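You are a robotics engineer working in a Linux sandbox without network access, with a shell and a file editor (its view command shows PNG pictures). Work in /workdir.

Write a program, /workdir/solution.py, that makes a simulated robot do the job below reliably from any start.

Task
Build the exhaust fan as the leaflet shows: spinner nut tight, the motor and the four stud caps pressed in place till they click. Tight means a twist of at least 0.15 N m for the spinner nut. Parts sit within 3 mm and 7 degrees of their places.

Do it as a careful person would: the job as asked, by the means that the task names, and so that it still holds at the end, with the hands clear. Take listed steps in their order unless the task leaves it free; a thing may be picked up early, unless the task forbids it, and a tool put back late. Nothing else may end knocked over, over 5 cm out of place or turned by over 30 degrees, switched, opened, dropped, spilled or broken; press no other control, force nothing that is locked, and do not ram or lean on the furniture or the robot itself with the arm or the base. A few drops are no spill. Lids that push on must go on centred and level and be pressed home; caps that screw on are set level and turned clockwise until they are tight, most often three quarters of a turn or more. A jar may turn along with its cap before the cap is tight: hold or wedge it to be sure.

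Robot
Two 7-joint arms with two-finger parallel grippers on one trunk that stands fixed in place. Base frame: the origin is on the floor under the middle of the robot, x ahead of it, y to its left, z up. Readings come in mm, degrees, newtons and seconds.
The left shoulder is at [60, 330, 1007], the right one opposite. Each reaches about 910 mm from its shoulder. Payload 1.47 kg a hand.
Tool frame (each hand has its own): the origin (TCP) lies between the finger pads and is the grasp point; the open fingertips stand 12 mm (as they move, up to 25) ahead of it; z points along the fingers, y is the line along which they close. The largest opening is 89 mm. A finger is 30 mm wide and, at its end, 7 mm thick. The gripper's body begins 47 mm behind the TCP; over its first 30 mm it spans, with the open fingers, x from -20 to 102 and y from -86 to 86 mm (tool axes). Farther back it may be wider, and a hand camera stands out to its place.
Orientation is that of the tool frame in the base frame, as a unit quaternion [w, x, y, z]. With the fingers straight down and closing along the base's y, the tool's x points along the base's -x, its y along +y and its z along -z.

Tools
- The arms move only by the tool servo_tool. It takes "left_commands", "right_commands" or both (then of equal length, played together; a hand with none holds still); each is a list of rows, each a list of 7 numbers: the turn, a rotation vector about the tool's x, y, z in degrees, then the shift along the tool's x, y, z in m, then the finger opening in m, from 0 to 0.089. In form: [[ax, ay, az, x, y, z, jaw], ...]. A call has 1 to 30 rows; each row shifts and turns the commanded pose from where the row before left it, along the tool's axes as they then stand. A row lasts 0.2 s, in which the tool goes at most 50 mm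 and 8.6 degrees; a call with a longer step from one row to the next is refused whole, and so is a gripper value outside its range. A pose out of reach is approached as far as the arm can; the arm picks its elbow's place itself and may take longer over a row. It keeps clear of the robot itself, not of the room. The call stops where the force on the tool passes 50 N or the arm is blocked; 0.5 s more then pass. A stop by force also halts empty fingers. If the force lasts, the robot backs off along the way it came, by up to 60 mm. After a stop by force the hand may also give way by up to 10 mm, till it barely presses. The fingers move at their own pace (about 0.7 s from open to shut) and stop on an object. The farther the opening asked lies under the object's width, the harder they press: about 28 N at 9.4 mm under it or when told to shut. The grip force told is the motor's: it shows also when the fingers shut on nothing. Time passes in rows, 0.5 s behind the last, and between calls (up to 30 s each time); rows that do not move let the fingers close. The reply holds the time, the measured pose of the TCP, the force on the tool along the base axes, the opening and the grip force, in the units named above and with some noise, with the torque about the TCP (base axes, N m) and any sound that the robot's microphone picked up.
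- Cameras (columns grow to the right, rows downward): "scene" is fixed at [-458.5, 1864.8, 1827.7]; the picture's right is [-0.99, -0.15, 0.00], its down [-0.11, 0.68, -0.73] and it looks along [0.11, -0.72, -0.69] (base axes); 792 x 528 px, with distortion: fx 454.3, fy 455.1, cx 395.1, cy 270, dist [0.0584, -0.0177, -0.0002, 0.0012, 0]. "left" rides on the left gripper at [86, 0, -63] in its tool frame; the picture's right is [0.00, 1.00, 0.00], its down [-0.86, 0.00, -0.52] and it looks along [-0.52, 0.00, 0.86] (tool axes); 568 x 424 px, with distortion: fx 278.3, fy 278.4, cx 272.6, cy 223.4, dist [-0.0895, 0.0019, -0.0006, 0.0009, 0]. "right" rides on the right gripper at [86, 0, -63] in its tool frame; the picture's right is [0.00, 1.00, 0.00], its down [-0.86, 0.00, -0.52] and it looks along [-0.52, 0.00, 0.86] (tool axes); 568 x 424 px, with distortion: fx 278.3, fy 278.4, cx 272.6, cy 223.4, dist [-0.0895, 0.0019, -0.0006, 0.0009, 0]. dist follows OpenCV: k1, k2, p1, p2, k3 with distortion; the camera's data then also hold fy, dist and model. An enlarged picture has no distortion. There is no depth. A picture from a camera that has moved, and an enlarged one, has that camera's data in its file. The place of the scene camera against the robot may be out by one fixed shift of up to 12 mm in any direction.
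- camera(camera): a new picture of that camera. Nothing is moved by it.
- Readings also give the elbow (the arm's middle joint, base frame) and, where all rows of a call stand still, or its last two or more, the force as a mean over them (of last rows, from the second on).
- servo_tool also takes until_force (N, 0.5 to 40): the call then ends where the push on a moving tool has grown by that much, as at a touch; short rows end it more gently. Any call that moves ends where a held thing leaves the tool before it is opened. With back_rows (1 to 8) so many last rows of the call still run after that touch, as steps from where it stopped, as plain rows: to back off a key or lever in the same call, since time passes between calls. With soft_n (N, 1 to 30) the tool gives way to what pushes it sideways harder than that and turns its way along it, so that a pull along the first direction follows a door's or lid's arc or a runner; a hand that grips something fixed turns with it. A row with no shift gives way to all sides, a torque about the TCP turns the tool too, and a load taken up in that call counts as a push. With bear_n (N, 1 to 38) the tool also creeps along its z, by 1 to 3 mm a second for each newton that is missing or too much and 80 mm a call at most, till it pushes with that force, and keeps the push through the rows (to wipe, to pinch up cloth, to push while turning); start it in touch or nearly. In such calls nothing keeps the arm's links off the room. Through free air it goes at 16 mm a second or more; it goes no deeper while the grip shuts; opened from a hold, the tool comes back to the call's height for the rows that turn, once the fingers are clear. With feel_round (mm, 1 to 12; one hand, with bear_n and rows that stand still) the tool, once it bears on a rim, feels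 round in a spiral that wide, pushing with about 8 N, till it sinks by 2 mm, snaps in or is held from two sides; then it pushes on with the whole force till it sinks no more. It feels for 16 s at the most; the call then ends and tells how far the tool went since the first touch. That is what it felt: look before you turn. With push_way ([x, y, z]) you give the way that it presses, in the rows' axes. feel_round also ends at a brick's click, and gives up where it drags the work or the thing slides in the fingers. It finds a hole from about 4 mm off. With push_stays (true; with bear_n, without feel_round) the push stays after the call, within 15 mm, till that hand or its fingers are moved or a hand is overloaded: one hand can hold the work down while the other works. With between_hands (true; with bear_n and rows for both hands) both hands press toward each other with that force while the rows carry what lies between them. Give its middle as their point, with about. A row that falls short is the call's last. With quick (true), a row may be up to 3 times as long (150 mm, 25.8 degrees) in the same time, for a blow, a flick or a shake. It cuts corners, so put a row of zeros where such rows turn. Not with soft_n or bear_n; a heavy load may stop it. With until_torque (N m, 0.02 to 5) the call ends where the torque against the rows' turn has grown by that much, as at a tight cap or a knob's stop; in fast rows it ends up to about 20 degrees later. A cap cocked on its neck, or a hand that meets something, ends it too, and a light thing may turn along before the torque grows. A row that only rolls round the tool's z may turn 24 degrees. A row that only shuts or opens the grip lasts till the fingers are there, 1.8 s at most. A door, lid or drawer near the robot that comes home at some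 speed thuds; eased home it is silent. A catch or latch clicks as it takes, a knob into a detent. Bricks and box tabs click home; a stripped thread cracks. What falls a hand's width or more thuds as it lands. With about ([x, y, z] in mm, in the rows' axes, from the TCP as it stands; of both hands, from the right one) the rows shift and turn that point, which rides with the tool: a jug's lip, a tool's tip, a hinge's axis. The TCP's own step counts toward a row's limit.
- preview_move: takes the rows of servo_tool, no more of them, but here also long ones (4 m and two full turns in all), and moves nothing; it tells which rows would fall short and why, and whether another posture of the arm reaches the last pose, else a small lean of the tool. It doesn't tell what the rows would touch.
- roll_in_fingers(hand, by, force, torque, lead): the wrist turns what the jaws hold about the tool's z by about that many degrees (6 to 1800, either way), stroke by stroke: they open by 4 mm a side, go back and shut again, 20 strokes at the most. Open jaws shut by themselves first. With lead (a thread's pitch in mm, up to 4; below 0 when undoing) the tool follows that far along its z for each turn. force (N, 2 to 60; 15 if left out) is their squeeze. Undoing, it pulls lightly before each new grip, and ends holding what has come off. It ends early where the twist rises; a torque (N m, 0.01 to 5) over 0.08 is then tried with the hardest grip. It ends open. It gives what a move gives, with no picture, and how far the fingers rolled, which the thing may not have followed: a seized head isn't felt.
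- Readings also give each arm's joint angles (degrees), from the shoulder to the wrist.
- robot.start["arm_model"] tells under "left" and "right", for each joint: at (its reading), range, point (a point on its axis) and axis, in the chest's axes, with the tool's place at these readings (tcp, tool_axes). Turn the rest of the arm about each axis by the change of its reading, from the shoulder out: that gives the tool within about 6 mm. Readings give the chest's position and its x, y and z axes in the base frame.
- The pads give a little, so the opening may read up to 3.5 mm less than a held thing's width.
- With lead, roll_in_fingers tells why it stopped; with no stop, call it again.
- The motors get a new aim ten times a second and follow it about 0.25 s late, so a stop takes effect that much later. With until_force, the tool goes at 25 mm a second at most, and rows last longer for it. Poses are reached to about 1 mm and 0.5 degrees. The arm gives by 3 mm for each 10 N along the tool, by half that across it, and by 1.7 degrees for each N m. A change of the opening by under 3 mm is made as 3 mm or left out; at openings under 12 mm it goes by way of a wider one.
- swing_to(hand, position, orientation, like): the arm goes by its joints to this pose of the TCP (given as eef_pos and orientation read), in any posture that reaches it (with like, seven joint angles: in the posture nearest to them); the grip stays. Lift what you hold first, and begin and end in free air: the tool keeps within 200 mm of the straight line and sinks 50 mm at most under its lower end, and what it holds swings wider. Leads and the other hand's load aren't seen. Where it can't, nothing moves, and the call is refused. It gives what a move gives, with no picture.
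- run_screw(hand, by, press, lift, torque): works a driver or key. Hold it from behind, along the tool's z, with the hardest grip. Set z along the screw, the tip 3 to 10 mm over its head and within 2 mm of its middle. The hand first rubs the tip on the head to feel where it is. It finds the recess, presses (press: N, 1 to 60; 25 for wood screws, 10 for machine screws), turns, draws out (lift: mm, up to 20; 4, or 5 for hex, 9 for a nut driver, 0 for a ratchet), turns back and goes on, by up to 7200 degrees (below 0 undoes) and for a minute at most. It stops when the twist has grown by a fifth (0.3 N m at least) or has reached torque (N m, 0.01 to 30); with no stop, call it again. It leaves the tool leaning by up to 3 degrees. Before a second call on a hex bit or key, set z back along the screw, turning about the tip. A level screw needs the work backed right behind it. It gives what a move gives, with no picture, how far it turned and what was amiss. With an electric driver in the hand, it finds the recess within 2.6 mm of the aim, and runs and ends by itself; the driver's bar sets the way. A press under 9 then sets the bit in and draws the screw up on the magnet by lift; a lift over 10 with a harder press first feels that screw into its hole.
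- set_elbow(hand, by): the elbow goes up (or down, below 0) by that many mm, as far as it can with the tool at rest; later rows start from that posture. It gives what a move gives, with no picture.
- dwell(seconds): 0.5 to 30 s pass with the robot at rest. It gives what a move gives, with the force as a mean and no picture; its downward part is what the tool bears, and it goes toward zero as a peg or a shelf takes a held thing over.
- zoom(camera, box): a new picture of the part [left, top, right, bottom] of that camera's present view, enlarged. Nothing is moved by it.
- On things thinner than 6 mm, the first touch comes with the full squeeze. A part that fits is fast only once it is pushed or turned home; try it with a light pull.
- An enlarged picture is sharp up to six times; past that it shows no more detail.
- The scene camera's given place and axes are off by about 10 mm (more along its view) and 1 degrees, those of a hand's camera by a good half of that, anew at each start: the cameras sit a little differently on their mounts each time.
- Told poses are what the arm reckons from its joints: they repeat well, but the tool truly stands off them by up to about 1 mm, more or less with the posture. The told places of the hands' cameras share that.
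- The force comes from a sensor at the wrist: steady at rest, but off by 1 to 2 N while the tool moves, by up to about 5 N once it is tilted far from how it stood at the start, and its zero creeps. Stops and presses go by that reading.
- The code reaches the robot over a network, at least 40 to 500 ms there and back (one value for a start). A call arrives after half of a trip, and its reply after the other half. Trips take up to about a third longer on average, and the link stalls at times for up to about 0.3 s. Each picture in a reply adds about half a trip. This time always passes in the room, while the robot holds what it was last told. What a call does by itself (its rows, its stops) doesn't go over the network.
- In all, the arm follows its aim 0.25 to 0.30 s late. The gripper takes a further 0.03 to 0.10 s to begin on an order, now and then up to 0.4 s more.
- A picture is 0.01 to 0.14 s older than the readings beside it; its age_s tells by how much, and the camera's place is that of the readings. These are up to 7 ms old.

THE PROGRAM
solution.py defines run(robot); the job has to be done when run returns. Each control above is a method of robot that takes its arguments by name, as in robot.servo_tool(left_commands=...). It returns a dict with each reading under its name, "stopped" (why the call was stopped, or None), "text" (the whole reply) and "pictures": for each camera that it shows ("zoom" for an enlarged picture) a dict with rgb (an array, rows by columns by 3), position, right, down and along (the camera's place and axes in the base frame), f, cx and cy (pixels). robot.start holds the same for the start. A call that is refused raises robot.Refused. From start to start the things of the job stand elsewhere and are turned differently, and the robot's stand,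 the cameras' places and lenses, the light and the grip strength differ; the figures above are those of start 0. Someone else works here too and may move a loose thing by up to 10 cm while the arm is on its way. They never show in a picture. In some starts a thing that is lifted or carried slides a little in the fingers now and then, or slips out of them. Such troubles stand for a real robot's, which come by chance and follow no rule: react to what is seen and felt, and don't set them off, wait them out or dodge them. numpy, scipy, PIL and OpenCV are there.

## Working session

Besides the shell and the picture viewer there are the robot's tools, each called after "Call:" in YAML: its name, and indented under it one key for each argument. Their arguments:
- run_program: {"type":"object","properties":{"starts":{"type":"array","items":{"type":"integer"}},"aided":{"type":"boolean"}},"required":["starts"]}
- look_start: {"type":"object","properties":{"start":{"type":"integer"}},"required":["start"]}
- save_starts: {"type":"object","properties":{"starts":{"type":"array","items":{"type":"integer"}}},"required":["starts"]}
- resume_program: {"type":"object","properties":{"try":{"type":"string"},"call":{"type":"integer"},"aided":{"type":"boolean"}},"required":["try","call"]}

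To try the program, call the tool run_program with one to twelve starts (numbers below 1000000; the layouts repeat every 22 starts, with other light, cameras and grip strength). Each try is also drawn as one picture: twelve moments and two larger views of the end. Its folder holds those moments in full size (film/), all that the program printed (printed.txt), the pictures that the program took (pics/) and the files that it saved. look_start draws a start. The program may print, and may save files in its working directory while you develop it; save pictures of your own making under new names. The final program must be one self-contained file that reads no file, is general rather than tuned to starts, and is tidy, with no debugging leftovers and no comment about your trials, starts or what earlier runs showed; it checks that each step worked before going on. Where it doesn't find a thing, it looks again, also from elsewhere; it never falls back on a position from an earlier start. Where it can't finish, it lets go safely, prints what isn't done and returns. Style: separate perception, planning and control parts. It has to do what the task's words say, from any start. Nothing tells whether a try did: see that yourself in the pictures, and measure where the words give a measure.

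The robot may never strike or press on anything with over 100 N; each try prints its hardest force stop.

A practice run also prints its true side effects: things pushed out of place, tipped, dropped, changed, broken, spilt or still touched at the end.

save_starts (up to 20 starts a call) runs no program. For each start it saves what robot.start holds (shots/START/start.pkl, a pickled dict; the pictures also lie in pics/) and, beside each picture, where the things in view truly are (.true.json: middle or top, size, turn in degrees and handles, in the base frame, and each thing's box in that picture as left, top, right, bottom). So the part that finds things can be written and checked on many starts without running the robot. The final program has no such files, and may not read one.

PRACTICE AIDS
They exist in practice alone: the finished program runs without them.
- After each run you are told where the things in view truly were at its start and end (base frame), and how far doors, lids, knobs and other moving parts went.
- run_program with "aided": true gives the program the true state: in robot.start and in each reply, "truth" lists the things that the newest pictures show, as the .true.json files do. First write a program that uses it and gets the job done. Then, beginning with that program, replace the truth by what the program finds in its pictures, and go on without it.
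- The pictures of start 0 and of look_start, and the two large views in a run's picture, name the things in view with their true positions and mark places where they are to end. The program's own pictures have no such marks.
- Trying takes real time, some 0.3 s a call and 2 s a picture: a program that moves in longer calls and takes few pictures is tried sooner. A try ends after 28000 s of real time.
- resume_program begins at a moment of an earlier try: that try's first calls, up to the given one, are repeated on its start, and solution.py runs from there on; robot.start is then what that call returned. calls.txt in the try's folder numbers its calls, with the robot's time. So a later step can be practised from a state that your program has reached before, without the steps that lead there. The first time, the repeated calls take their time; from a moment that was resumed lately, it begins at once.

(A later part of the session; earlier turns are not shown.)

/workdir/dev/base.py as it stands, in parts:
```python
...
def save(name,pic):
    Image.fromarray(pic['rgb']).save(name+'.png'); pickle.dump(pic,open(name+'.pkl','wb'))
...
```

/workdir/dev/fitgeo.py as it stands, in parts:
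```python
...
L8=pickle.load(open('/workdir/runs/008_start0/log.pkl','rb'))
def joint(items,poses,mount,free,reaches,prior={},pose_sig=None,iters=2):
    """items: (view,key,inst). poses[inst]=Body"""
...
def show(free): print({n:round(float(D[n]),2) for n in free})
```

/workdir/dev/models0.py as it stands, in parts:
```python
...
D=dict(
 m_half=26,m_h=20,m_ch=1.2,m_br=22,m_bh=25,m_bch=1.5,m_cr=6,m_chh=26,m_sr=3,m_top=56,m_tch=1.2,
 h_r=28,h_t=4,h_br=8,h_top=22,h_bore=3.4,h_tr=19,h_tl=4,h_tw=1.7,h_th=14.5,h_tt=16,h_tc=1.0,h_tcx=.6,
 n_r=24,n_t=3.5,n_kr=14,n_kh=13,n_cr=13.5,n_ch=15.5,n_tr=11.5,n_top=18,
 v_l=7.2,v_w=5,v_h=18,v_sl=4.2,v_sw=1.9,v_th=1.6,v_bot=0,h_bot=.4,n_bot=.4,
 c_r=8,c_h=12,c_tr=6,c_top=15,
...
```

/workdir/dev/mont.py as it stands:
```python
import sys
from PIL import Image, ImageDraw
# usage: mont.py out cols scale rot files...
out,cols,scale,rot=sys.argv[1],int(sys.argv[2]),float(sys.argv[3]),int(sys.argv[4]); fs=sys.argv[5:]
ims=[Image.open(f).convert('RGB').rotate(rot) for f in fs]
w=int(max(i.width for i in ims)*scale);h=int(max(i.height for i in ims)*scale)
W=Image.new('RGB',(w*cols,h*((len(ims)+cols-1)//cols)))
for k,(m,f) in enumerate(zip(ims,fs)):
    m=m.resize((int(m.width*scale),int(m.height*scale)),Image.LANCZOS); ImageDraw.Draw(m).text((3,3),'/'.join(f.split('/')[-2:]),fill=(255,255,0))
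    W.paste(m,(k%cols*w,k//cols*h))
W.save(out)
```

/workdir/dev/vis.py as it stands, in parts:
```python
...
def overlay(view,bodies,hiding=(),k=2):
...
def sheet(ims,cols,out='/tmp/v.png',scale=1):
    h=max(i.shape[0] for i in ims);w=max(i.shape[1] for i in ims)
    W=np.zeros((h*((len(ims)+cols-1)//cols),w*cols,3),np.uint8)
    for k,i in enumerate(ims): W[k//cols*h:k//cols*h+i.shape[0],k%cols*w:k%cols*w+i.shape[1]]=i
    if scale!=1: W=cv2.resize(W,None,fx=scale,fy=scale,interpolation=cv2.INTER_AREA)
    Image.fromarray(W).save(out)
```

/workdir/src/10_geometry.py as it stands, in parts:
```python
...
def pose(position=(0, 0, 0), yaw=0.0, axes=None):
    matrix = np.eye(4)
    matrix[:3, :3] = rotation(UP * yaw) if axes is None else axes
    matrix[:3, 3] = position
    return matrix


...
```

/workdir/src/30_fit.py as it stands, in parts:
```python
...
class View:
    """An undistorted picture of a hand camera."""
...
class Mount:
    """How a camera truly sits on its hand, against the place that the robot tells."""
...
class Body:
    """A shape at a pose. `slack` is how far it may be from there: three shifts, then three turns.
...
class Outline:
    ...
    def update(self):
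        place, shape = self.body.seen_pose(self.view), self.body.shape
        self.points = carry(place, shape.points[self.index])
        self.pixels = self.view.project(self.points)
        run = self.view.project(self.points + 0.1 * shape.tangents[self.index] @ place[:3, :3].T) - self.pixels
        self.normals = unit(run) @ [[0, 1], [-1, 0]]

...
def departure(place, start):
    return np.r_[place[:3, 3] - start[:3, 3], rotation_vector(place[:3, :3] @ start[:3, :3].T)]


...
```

```bash
cd /workdir; python3 dev/mont.py /tmp/m.png 3 1 0 runs/008_start0/011_over.png runs/008_start0/012_fing89.png runs/008_start0/018_fing30.png runs/008_start0/027_frame.png runs/008_start0/028_seat.png runs/008_start0/000_vane.png runs/006_start0/hub0.png runs/006_start0/guard0.png runs/006_start0/nut0.png; cat dev/fitL2.py; cat dev/fitgeo.py
```

```text
from fitgeo import *
d,E,P=pickle.load(open('fitL.pkl','rb')); D.update({k:v for k,v in d.items() if k[0]=='f'}); D['f_ro']=80.3; D['g_d']=77
M=Mount(); M.error=E
B=dict(f=mk('f',[700.5,105.6,740],-87.3,(3,3,.001,.02,.02,3)),g=mk('g',[721.5,375.6,744],-90,(3,3,.001,.02,.02,3)),c=mk('c',[589.7,350.6,744],-90,(3,3,.001,.02,.02,.01)))
wide=[(View(L8[j],M,89),'f','f') for j in range(27,43,2)]+[(View(ld(f'frame{j}'),M,89),'f','f') for j in range(3)]+[(View(ld(f'guard{j}'),M,89),'g','g') for j in range(3)]
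items=wide+[(View(L8[j],M,89),'f','f') for j in range(28,43,2)]+[(View(ld(f'{n}{j}'),M,89),k,k) for n,k in (('seat','f'),('stud','f'),('knob','g'),('ear','g')) for j in range(3)]+[(View(ld(f'cap{j}'),M,89),'c','c') for j in range(2)]
free=[n for n in D if n[0] in 'fgc' and n not in('f_half',)]
joint(items,B,M,[],[12,8,5])
sys.modules['fitgeo'].PERVIEW=.15
joint(items,B,M,free,[12,8,6,5,4,3,3])
for i,b in B.items(): print(i,b.pose[:3,3].round(2),rotation_vector(b.pose).round(2))
show(free)
pickle.dump((D,M.error,{i:b.pose for i,b in B.items()}),open('fitL2.pkl','wb'))
ims=[]
for n in (1,12,30,32,35):
    v,k,i=items[n]; b=Body(B[i].shape,B[i].pose,(1,1,1,.1,.1,.1)); refine([(v,[b],[])],(5,3)); print(n,departure(b.pose,B[i].pose).round(2)); ims.append(overlay(v,[b]))
# fingers
def ext(g): return {89:-12.6,60:-3.9,30:-0.2,10:0.3,0:0}[g]
for j in (12,15,18,24):
    v=View(L8[j],M,L8[j]['jaw']); g=int(L8[j]['tag'][4:]); s=Shape(finger(O(D)),.5)
    bs=[Body(s,pose(yaw=a)@pose([0,v.gap/2,ext(g)]),in_hand=True) for a in (0,180)]
    ims.append(overlay(v,bs))
sheet(ims,3,scale=.6)
from models0 import *
import models0
def ld(n): return pickle.load(open(f'/workdir/runs/006_start0/{n}.pkl','rb'))
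L8=pickle.load(open('/workdir/runs/008_start0/log.pkl','rb'))
def joint(items,poses,mount,free,reaches,prior={},pose_sig=None,iters=2):
    """items: (view,key,inst). poses[inst]=Body"""
    for reach in reaches:
      for it in range(iters):
        keys={k for _,k,_ in items}
        shapes={k:Shape(MAKE[k](O(D)),SP.get(k,1.)) for k in keys}
        for v,k,i in items: poses[i].shape=shapes[k]
        insts=[i for i in poses if poses[i].slack is not None and any(i==j for _,_,j in items)]
        col={i:6*n for n,i in enumerate(insts)}; n0=6*len(insts); N=n0+6+len(free)+1
        dP={}
        for j,name in enumerate(free):
            k=name[0] if name[0] not in 'qr' else 'p'
            if k not in keys: continue
            d=dict(D); d[name]+=.01; E=np.concatenate([l.edges for l in MAKE[k](O(d))]); s=shapes[k]
            dP[k,j]=(E[s.edge,0]+(E[s.edge,1]-E[s.edge,0])*s.share[:,None]-s.points)/.01
        H=np.zeros((N,N));g=np.zeros(N);st=[]
        for v,k,i in items:
            b=poses[i]; o=Outline(v,b,[])
            if len(o.index)<5: continue
            off,cl=o.match(reach); w=cl/(1+(off/(.3*reach))**2)**2; pull=o.pull(); J=np.zeros((len(off),N)); T=b.seen_pose(v)
            if i in col:
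                ax=b.frame(v)[:3,:3]; J[:,col[i]:col[i]+6]=np.c_[pull@ax,np.radians(np.cross(o.points-T[:3,3],pull)@ax)]
            ax=v.told[:3,:3]; J[:,n0:n0+6]=-np.c_[pull@ax,np.radians(np.cross(o.points-v.camera[:3,3],pull)@ax)]
            for (kk,j),dp in dP.items():
                if kk==k: J[:,n0+6+j]=((dp[o.index]@T[:3,:3].T)*pull).sum(1)
            if PERVIEW:
                Jv=pull; Hv=Jv.T@(Jv*w[:,None])+np.eye(3)/PERVIEW**2; K=np.linalg.solve(Hv,(Jv*w[:,None]).T)
                B=(J*w[:,None]).T@Jv; H-=B@K@J; g-=B@(K@off)
            H+=J.T@(J*w[:,None]); g+=J.T@(w*off); st.append(np.sqrt((w*off**2).sum()/w.sum()))
        for i in insts:
            s=poses[i].slack; c=col[i]; H[c:c+6,c:c+6]+=np.diag(s**-2.); g[c:c+6]-=departure(poses[i].pose,poses[i].p0)/s**2
        H[n0:n0+6,n0:n0+6]+=np.diag(MS**-2.); g[n0:n0+6]-=departure(mount.error,M0[0])/MS**2
        for j,name in enumerate(free):
            H[n0+6+j,n0+6+j]+=1/.7**2
        H[-1,-1]=1
        x=np.linalg.solve(H,g)
        for i in insts: poses[i].pose=nudged(poses[i].pose,x[col[i]:col[i]+6])
        mount.error=nudged(mount.error,x[n0:n0+6])
        for j,name in enumerate(free): D[name]+=x[n0+6+j]
      print(reach,np.round(np.mean(st),2),departure(mount.error,np.eye(4)).round(2))
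SP=dict(f=1.5,g=.7,m=.7,h=.5,v=.5,n=.7,c=.4,p=.5); PERVIEW=0; MS=np.array([8,8,8,1,1,1.]); M0=[np.eye(4)]
def mk(k,p,yaw,sl=(3,3,.05,.02,.02,3),**kw):
    b=Body(Shape(MAKE[k](O(D)),SP.get(k,1.)),pose(p,yaw),sl,**kw); b.p0=b.pose; return b
def show(free): print({n:round(float(D[n]),2) for n in free})
```

View /tmp/m.png

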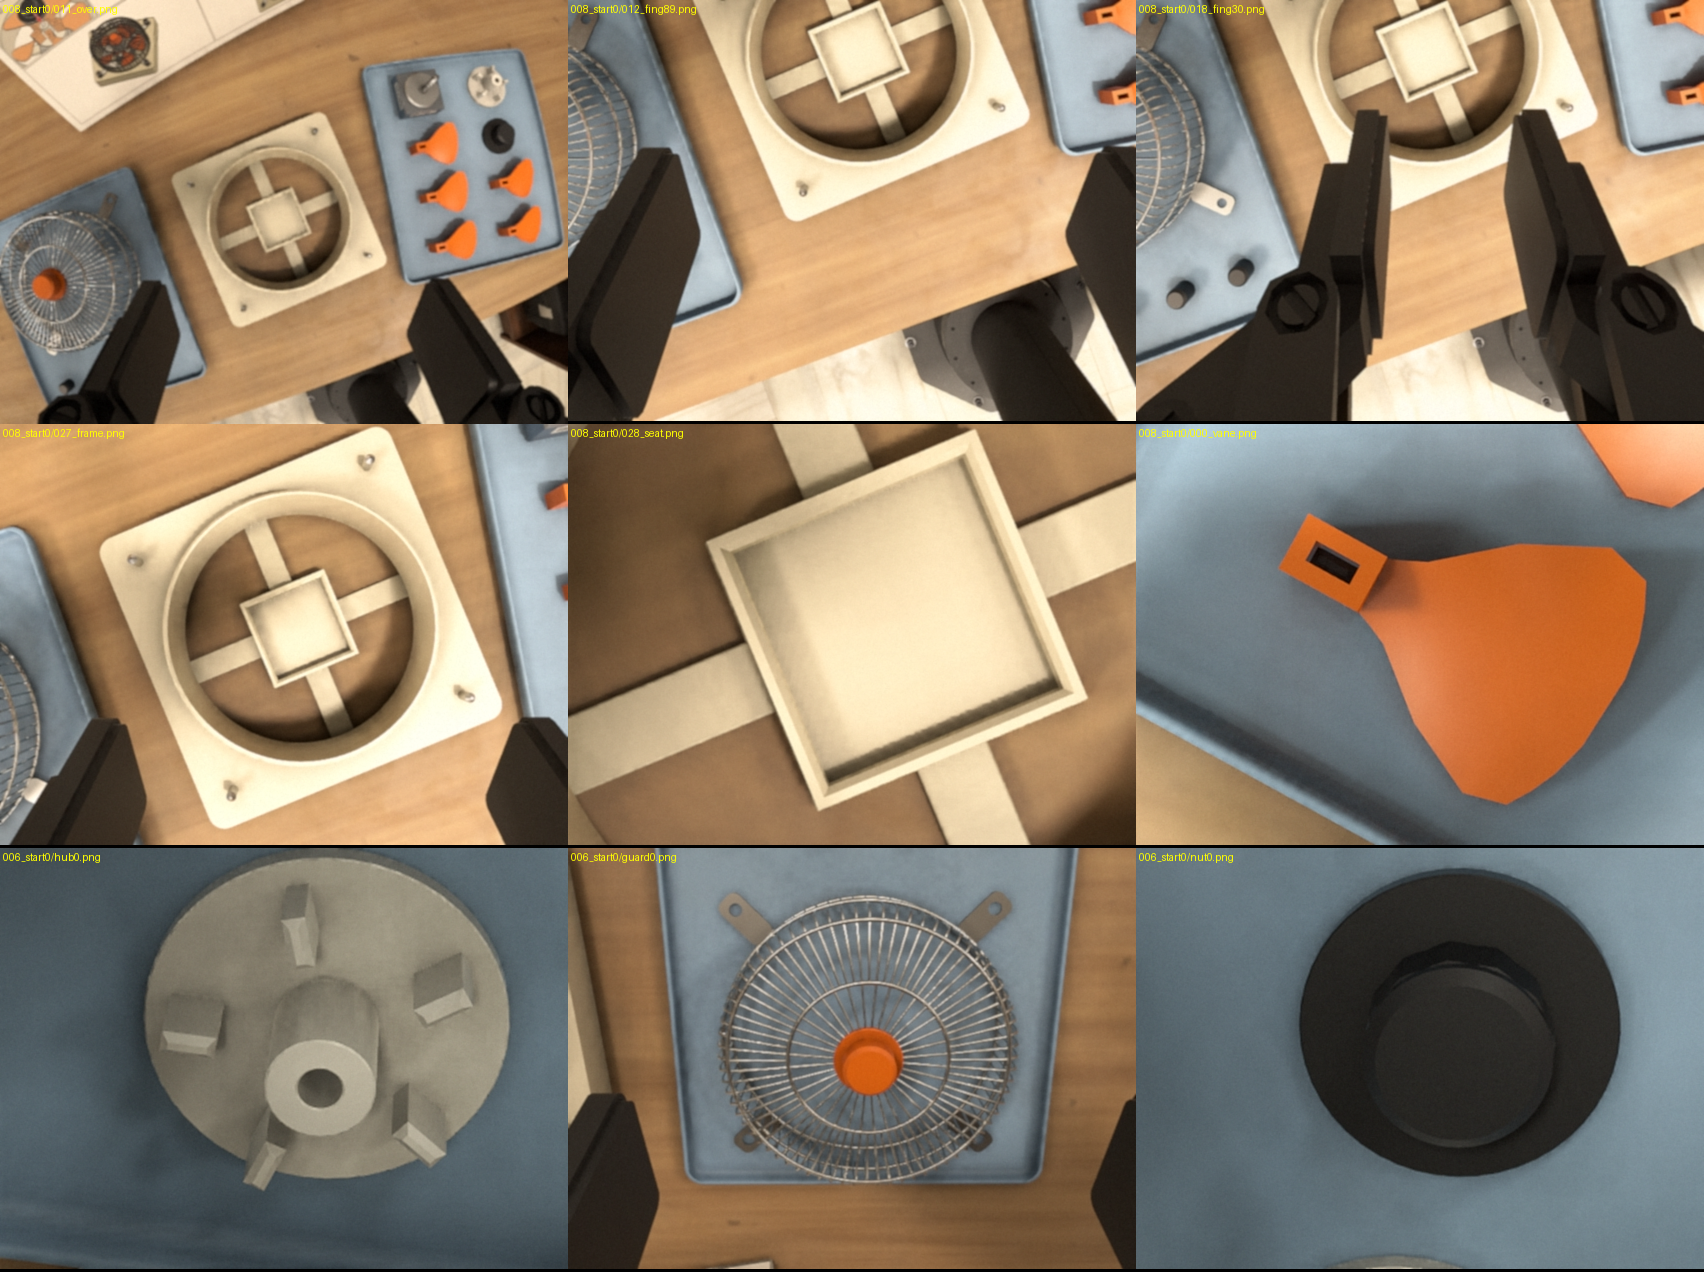

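```bash
cd /workdir; python3 - <<'E'
from PIL import Image
import numpy as np
fs=['013_fingz89','014_fingz89','016_fingz60','019_fingz30','020_fingz30','022_fingz10']
ims=[np.array(Image.open(f'runs/008_start0/{f}.png')).astype(float)/255 for f in fs]
ims=[(i**.45*255).astype(np.uint8) for i in ims]
Image.fromarray(np.vstack([np.hstack(ims[:3]),np.hstack(ims[3:])])).save('/tmp/m.png')
import pickle
for s in range(24):
    d=pickle.load(open(f'shots/{s}/start.pkl','rb'))
    o=[]
    for h,y in (('left',330),('right',-330)):
        p=np.array(d[h+'_eef_pos']); r=np.degrees(np.arctan2(p[1]-y,p[0]-60)); q=d[h+'_joint angles']
        o.append(f"{p.round()} roll {(180-r+180)%360-180:.0f} q {np.round(q).astype(int).tolist()}")
    print(s,*o,d['chest position'])
print(d['arm_model']['left']); print({k:v for k,v in d['pictures']['left'].items() if k!='rgb'}); print(d.keys())
E
```

```text
0 [ 422.  189. 1016.] roll -159 q [39, -18, -15, 126, -5, 71, -154] [ 428. -177. 1038.] roll 157 q [82, -26, -49, 120, -20, 78, -140] [0.1, 0.0, 1006.9]
1 [ 438.  149. 1064.] roll -154 q [40, -12, -13, 114, -3, 78, -152] [ 359. -596. 1193.] roll -138 q [-36, -10, -4, 90, -1, 100, 139] [-0.2, 0.1, 1006.9]
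2 [ 424.  186. 1025.] roll -158 q [39, -18, -15, 125, -5, 72, -154] [ 353. -168. 1095.] roll 151 q [63, -31, -25, 122, -13, 87, -138] [-0.1, -0.1, 1006.8]
3 [ 367.  137. 1083.] roll -148 q [61, -25, -23, 120, -9, 83, -139] [ 266. -540. 1021.] roll -134 q [-42, -37, -3, 140, -2, 76, 136] [-0.2, 0.1, 1007.1]
4 [ 397.  238. 1098.] roll -165 q [87, -44, -46, 117, -30, 96, -134] [ 293. -508. 1172.] roll -143 q [-46, -31, 5, 111, 3, 100, 139] [-0.1, -0.0, 1007.0]
5 [ 376.  110. 1080.] roll -145 q [60, -20, -21, 117, -7, 82, -138] [ 401. -232. 1075.] roll 164 q [77, -38, -43, 121, -25, 88, -139] [-0.0, -0.3, 1006.9]
6 [ 484.  250. 1008.] roll -169 q [78, -19, -60, 119, -18, 72, -155] [ 373. -117. 1088.] roll 146 q [61, -21, -21, 116, -8, 83, -139] [-0.0, 0.1, 1006.9]
7 [ 430.  171. 1037.] roll -157 q [40, -15, -14, 121, -4, 74, -153] [ 264. -541. 1089.] roll -134 q [-42, -36, -2, 128, -1, 87, 136] [0.1, 0.1, 1007.1]
8 [ 409.  216. 1096.] roll -162 q [37, -22, -15, 117, -6, 85, -156] [ 446. -121. 1039.] roll 152 q [43, -8, -13, 114, -2, 74, -150] [-0.1, -0.1, 1007.0]
9 [485. 265. 993.] roll -171 q [79, -21, -63, 121, -20, 70, -155] [ 428. -175. 1019.] roll 157 q [82, -26, -50, 123, -20, 75, -140] [-0.0, 0.1, 1006.9]
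10 [ 423.  188. 1062.] roll -159 q [39, -18, -15, 119, -5, 79, -154] [ 422. -189. 1074.] roll 159 q [82, -29, -47, 116, -21, 84, -139] [-0.0, -0.0, 1007.0]
11 [ 424.  186. 1053.] roll -158 q [39, -18, -15, 120, -5, 77, -154] [ 364. -146. 1094.] roll 149 q [58, -26, -21, 119, -9, 85, -140] [0.1, -0.1, 1007.0]
12 [ 387.  254. 1098.] roll -167 q [45, -30, -23, 121, -11, 87, -155] [ 378. -104. 1096.] roll 145 q [47, -17, -10, 113, -3, 84, -142] [0.0, 0.1, 1006.9]
13 [ 375.  113. 1065.] roll -145 q [61, -20, -22, 120, -8, 80, -138] [ 427. -179. 1049.] roll 158 q [84, -28, -49, 119, -21, 80, -139] [0.0, 0.0, 1006.9]
14 [ 411.  214. 1039.] roll -162 q [38, -22, -16, 126, -6, 75, -156] [ 522. -210.  988.] roll 165 q [-68, 26, 94, 111, -27, 72, -145] [-0.1, 0.0, 1007.1]
15 [ 425.  182. 1040.] roll -158 q [39, -17, -15, 122, -4, 75, -154] [ 514. -231.  990.] roll 168 q [9, -2, 4, 115, 0, 66, -168] [-0.0, 0.1, 1007.0]
16 [438. 148. 993.] roll -154 q [40, -11, -13, 124, -3, 67, -152] [ 439. -220.  999.] roll 164 q [92, -40, -60, 126, -34, 79, -134] [-0.1, -0.1, 1006.8]
17 [ 434.  162. 1068.] roll -156 q [40, -14, -14, 114, -3, 79, -153] [ 424. -246. 1097.] roll 167 q [85, -39, -50, 114, -28, 93, -139] [-0.1, 0.0, 1006.9]
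18 [448. 116. 990.] roll -151 q [27, -6, 2, 120, 0, 66, -151] [ 568. -334. 1022.] roll -180 q [110, -40, -86, 98, -40, 86, -152] [0.1, 0.1, 1006.9]
19 [ 439.  147. 1050.] roll -154 q [40, -12, -13, 115, -3, 76, -152] [ 363. -148. 1089.] roll 149 q [59, -26, -21, 120, -9, 85, -140] [0.2, 0.0, 1007.0]
20 [ 441.  141. 1028.] roll -154 q [40, -10, -13, 118, -3, 72, -152] [ 428. -174. 1068.] roll 157 q [84, -26, -49, 115, -19, 83, -140] [-0.1, 0.0, 1007.1]
21 [ 446.  123. 1021.] roll -152 q [41, -8, -12, 116, -2, 71, -150] [ 420. -195. 1009.] roll 159 q [81, -30, -50, 127, -24, 75, -139] [-0.0, 0.0, 1007.1]
22 [ 414.  209. 1019.] roll -161 q [38, -21, -16, 128, -6, 72, -156] [ 425. -185. 1053.] roll 158 q [83, -28, -49, 119, -21, 81, -139] [0.0, -0.0, 1007.2]
23 [ 475.  245. 1011.] roll -168 q [89, -30, -64, 119, -28, 76, -145] [ 428. -177. 1070.] roll 157 q [83, -26, -48, 115, -20, 83, -139] [-0.0, 0.1, 1006.8]
{'at': [88.63, -29.75, -64.38, 119.34, -27.46, 76.15, -145.38], 'range': [[-175.0, 175.0], [-116.0, 118.0], [-175.0, 175.0], [-3.0, 181.0], [-175.0, 175.0], [-95.0, 178.0], [-175.0, 175.0]], 'point': [[60.0, 330.0, 0.0], [60.0, 330.0, 0.0], [56.5, 475.4, 254.4], [104.3, 456.8, 265.6], [411.9, 288.0, 250.8], [411.9, 288.0, 250.8], [474.6, 244.8, 153.9]], 'axis': [[0.0, 0.0, -1.0], [0.9997, 0.024, 0.0], [0.0119, -0.4961, -0.8682], [0.4135, 0.793, -0.4475], [-0.7995, 0.5514, 0.2384], [0.5678, 0.8231, 0.0004], [-0.0011, 0.0002, 1.0]], 'slides': [False, False, False, False, False, False, False], 'tcp': [474.7, 244.8, 4.1], 'tool_axes': [[-1.0, -0.0003, -0.0011], [-0.0003, 1.0, -0.0002], [0.0011, -0.0002, -1.0]]}
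{'position': array([ 386.6,  245.6, 1074. ]), 'right': array([-0.0014,  1.    ,  0.0017]), 'down': array([8.550e-01, 4.000e-04, 5.185e-01]), 'along': array([ 0.5185,  0.0021, -0.855 ]), 'f': 278.3, 'cx': 272.6, 'cy': 223.4, 'fy': 278.4, 'dist': array([-0.0895,  0.0019, -0.0006,  0.0009,  0.    ]), 'model': 'radial', 'age_s': 0.021}
dict_keys(['stopped', 'text', 'clock', 'left_eef_pos', 'left_orientation', 'left_wrist_force', 'left_moment', 'left_finger_gap', 'left_grip_force', 'left_joint angles', 'left_elbow', 'right_eef_pos', 'right_orientation', 'right_wrist_force', 'right_moment', 'right_finger_gap', 'right_grip_force', 'right_joint angles', 'right_elbow', 'chest position', 'chest axes', 'pictures', 'arm_model'])
```

View /tmp/m.png

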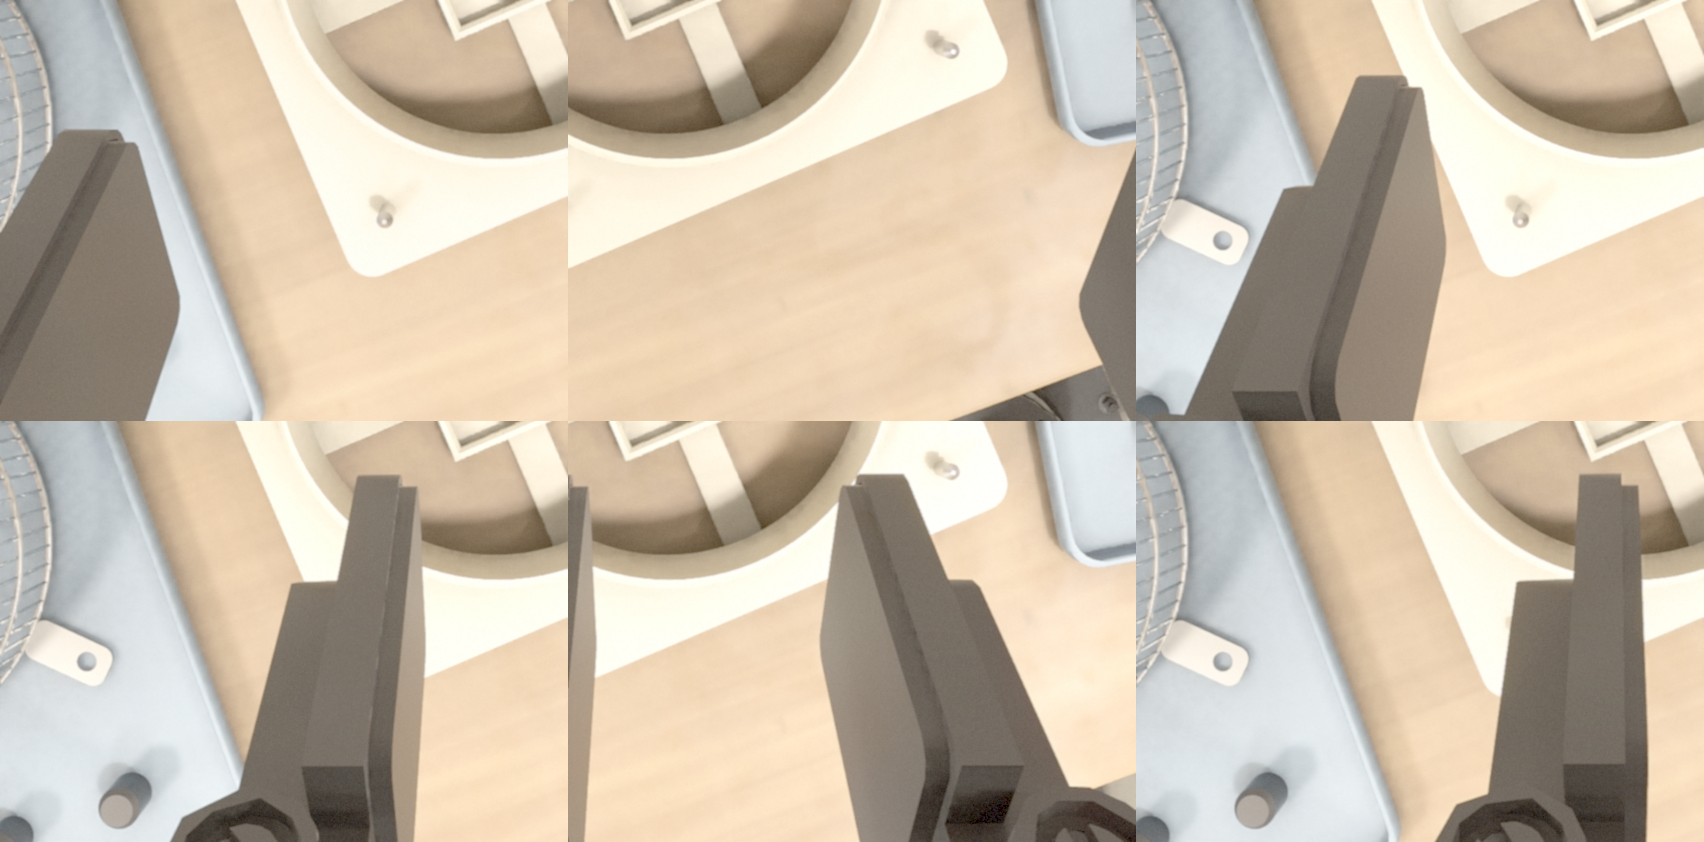

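```bash
cd /workdir/dev; cat > fitP.py <<'E'
from fitgeo import *
import fitgeo
d,E,P=pickle.load(open('fitL2.pkl','rb')); D.update({k:v for k,v in d.items() if k[0] in 'fgc'})
M=Mount(); M.error=E; print(departure(E,np.eye(4)).round(2))
def ext(g): return np.sqrt(55**2-(g/2-9)**2)-55
D.update(q_t=6.5,r_t=12.5,r_c=4,r_tip=17,p_c=4,q_c=4)
B={};items=[]
for j in range(12,27):
    v=View(L8[j],M,L8[j]['jaw'])
    for a in (0,180):
        key=(round(v.gap),a)
        if key not in B:
            b=Body(None,pose(yaw=a)@pose([0,v.gap/2,ext(v.gap)]),(.02,.1,.1,.02,.02,.02),True); b.p0=b.pose; B[key]=b
        if v.gap>5: items.append((v,'p',key))
fitgeo.MS[:]=[.05,.05,.05,.02,.02,.02]; fitgeo.M0[0]=E
free=[n for n in D if n[0] in 'pqr']
joint(items,B,M,free,[12,8,6,5,4,3,3]); show(free)
for k,b in B.items(): print(k,departure(b.pose,b.p0).round(2))
fitgeo.MS[:]=[2,2,2,.5,.5,.5]
joint(items,B,M,free,[5,4,3,3]); show(free)
for k,b in B.items(): print(k,departure(b.pose,b.p0).round(2))
ims=[]
for n in (0,2,8,14,16,20):
    v,k,i=items[n]; ims.append(overlay(v,[B[i[0],0],B[i[0],180]]))
sheet(ims,3,scale=.55)
E
python3 fitP.py
```

```text
[-7.49  3.49  8.55 -0.15 -0.29  0.27]
12 1.07 [-7.55  3.51  8.57 -0.15 -0.28  0.23]
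8 0.59 [-7.55  3.52  8.57 -0.12 -0.29  0.22]
6 0.44 [-7.55  3.52  8.57 -0.12 -0.29  0.22]
5 0.39 [-7.54  3.51  8.57 -0.13 -0.29  0.22]
4 0.33 [-7.54  3.51  8.57 -0.13 -0.29  0.22]
3 0.27 [-7.54  3.51  8.57 -0.13 -0.29  0.22]
3 0.27 [-7.54  3.51  8.57 -0.13 -0.29  0.22]
{'p_w': 14.61, 'p_t': 1.99, 'p_c': 2.86, 'p_tip': 23.94, 'p_len': 37.28, 'q_w': 15.83, 'q_t': 6.92, 'q_c': 3.13, 'q_tip': 24.76, 'q_len': 39.37, 'r_w': 7.81, 'r_t': 13.86, 'r_tip': 17.69, 'r_c': 3.68}
(89, 0) [ 0.    0.09 -0.05 -0.   -0.    0.  ]
(89, 180) [-0.01 -0.05 -0.07 -0.   -0.01  0.01]
(60, 0) [ 0.01 -0.03  0.03  0.   -0.    0.01]
(60, 180) [-0.    0.07  0.   -0.01 -0.    0.01]
(30, 0) [ 0.01  0.09  0.01  0.01 -0.    0.01]
(30, 180) [-0.   -0.04  0.   -0.01 -0.    0.02]
(10, 0) [ 0.01  0.05  0.05  0.01  0.   -0.  ]
(10, 180) [-0.01 -0.    0.03 -0.02 -0.    0.01]
(0, 0) [0. 0. 0. 0. 0. 0.]
(0, 180) [0. 0. 0. 0. 0. 0.]
5 0.37 [-7.6   3.76  8.6  -0.01 -0.28  0.19]
4 0.32 [-7.59  3.78  8.59  0.   -0.28  0.19]
3 0.27 [-7.59  3.78  8.59  0.01 -0.28  0.19]
3 0.27 [-7.59  3.76  8.6   0.   -0.28  0.19]
{'p_w': 14.58, 'p_t': 1.99, 'p_c': 2.85, 'p_tip': 23.95, 'p_len': 37.26, 'q_w': 15.81, 'q_t': 6.92, 'q_c': 3.16, 'q_tip': 24.8, 'q_len': 39.38, 'r_w': 7.79, 'r_t': 13.84, 'r_tip': 17.79, 'r_c': 4.04}
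(89, 0) [ 0.    0.02 -0.02 -0.   -0.    0.  ]
(89, 180) [-0.01 -0.01 -0.1   0.01 -0.    0.01]
(60, 0) [ 0.01 -0.08  0.04 -0.    0.01  0.01]
(60, 180) [-0.    0.08 -0.01 -0.   -0.    0.  ]
(30, 0) [0.01 0.05 0.01 0.01 0.   0.  ]
(30, 180) [-0.   -0.05  0.   -0.   -0.    0.01]
(10, 0) [ 0.01  0.02  0.04  0.01  0.   -0.01]
(10, 180) [-0.01 -0.03  0.04 -0.01 -0.    0.  ]
(0, 0) [0. 0. 0. 0. 0. 0.]
(0, 180) [0. 0. 0. 0. 0. 0.]
```

View /tmp/v.png

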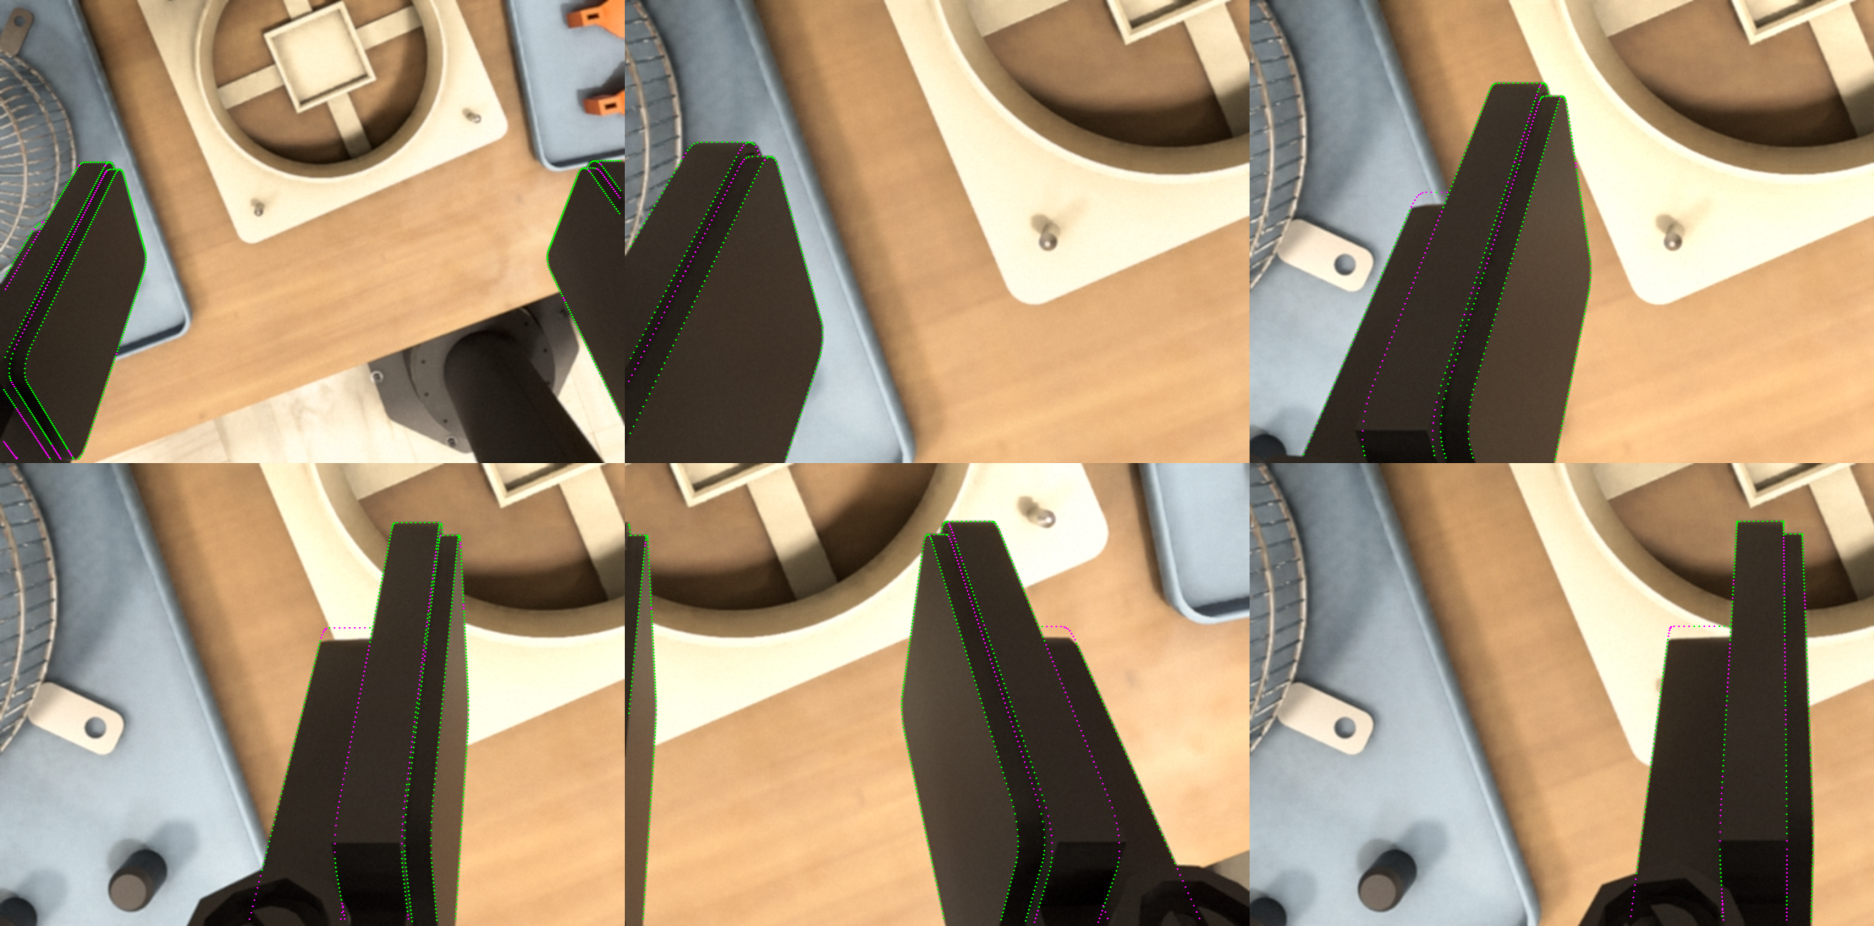

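```bash
cd /workdir/dev; df -h /workdir | tail -1; sed -i 's/r_tip=17,/r_tip=16,/' fitP.py; python3 fitP.py | grep p_w; python3 - <<'E'
import pickle
for f,ks in (('fitL2.pkl','fgc'),('fitR2.pkl','mhnv')):
    d=pickle.load(open(f,'rb'))[0]
    print({k:round(float(v),2) for k,v in d.items() if k[0] in ks})
E
cd ..; python3 dev/mont.py /tmp/m.png 3 1 0 runs/006_start0/guard1.png runs/006_start0/guard2.png runs/006_start0/ear0.png runs/006_start0/ear1.png runs/006_start0/knob1.png runs/006_start0/motor1.png
```

```text
/dev/vda        252G  1.7G   80G   3% /
{'p_w': 14.61, 'p_t': 1.99, 'p_c': 2.85, 'p_tip': 23.93, 'p_len': 37.28, 'q_w': 15.83, 'q_t': 6.92, 'q_c': 3.18, 'q_tip': 24.79, 'q_len': 39.41, 'r_w': 7.83, 'r_t': 13.86, 'r_tip': 16.64, 'r_c': 4.98}
{'p_w': 14.58, 'p_t': 1.99, 'p_c': 2.85, 'p_tip': 23.97, 'p_len': 37.26, 'q_w': 15.8, 'q_t': 6.92, 'q_c': 3.14, 'q_tip': 24.81, 'q_len': 39.37, 'r_w': 7.81, 'r_t': 13.84, 'r_tip': 16.68, 'r_c': 4.95}
{'c_r': 8.03, 'c_h': 11.96, 'c_tr': 6.01, 'c_top': 14.89, 'f_half': 98.0, 'f_bot': 0.85, 'f_c': 10.12, 'f_t': 25.82, 'f_ro': 77.16, 'f_ri': 77.23, 'f_top': 43.54, 'f_so': 29.93, 'f_sm': 27.77, 'f_si': 26.3, 'f_st': 11.78, 'f_sc': 10.13, 'f_sf': 3.75, 'f_aw': 7.93, 'f_at': 3.37, 'f_ab': 0.35, 'f_d': 76.87, 'f_sr': 2.96, 'f_sh': 36.41, 'f_stt': 38.78, 'f_str': 0.81, 'f_po': 29.8, 'f_pt': 3.8, 'g_kr': 14.03, 'g_kh': 61.56, 'g_ktr': 12.02, 'g_top': 63.77, 'g_fr': 19.01, 'g_ft': 48.84, 'g_fb': 46.8, 'g_d': 76.98, 'g_hr': 3.56, 'g_ew': 8.38, 'g_eo': 118.05, 'g_ei': 83.68, 'g_et': 0.32, 'g_ec': 4.66}
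{'m_half': 26.0, 'm_h': 19.88, 'm_ch': 1.53, 'm_br': 22.01, 'm_bh': 23.88, 'm_bch': 1.55, 'm_cr': 6.03, 'm_chh': 24.85, 'm_sr': 2.9, 'm_top': 55.82, 'm_tch': 0.95, 'h_r': 27.98, 'h_t': 3.8, 'h_br': 8.04, 'h_top': 21.76, 'h_bore': 3.24, 'h_tr': 19.96, 'h_tl': 4.02, 'h_tw': 1.72, 'h_th': 14.96, 'h_tt': 16.12, 'h_tc': 1.09, 'h_tcx': 1.07, 'n_r': 24.0, 'n_t': 3.43, 'n_kr': 13.66, 'n_kh': 13.0, 'n_cr': 13.5, 'n_ch': 15.77, 'n_tr': 11.61, 'n_top': 17.81, 'v_l': 7.51, 'v_w': 5.28, 'v_h': 18.0, 'v_sl': 4.17, 'v_sw': 1.89, 'v_th': 1.76, 'v_bot': -0.0, 'h_bot': 0.44, 'n_bot': 0.03, 'v_a0x': 7.0, 'v_a0y': 4.94, 'v_a0z': 13.82, 'v_b0x': 7.0, 'v_b0y': -5.0, 'v_b0z': 5.96, 'v_a1x': 13.77, 'v_a1y': 7.93, 'v_a1z': 15.44, 'v_b1x': 13.7, 'v_b1y': -7.79, 'v_b1z': 4.32, 'v_a2x': 25.66, 'v_a2y': 17.84, 'v_a2z': 17.85, 'v_b2x': 25.64, 'v_b2y': -17.82, 'v_b2z': 1.95, 'v_a3x': 39.95, 'v_a3y': 24.99, 'v_a3z': 17.99, 'v_b3x': 39.88, 'v_b3y': -25.03, 'v_b3z': 1.94, 'v_a4x': 48.15, 'v_a4y': 22.94, 'v_a4z': 17.23, 'v_b4x': 48.11, 'v_b4y': -23.0, 'v_b4z': 2.57, 'v_t0x': 52.15, 'v_t0y': 15.05, 'v_t0z': 14.7, 'v_t1x': 53.99, 'v_t1y': 7.09, 'v_t1z': 12.18, 'v_t2x': 53.99, 'v_t2y': -1.25, 'v_t2z': 9.52, 'v_t3x': 53.98, 'v_t3y': -7.16, 'v_t3z': 7.61, 'v_t4x': 52.12, 'v_t4y': -15.05, 'v_t4z': 5.08}
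```

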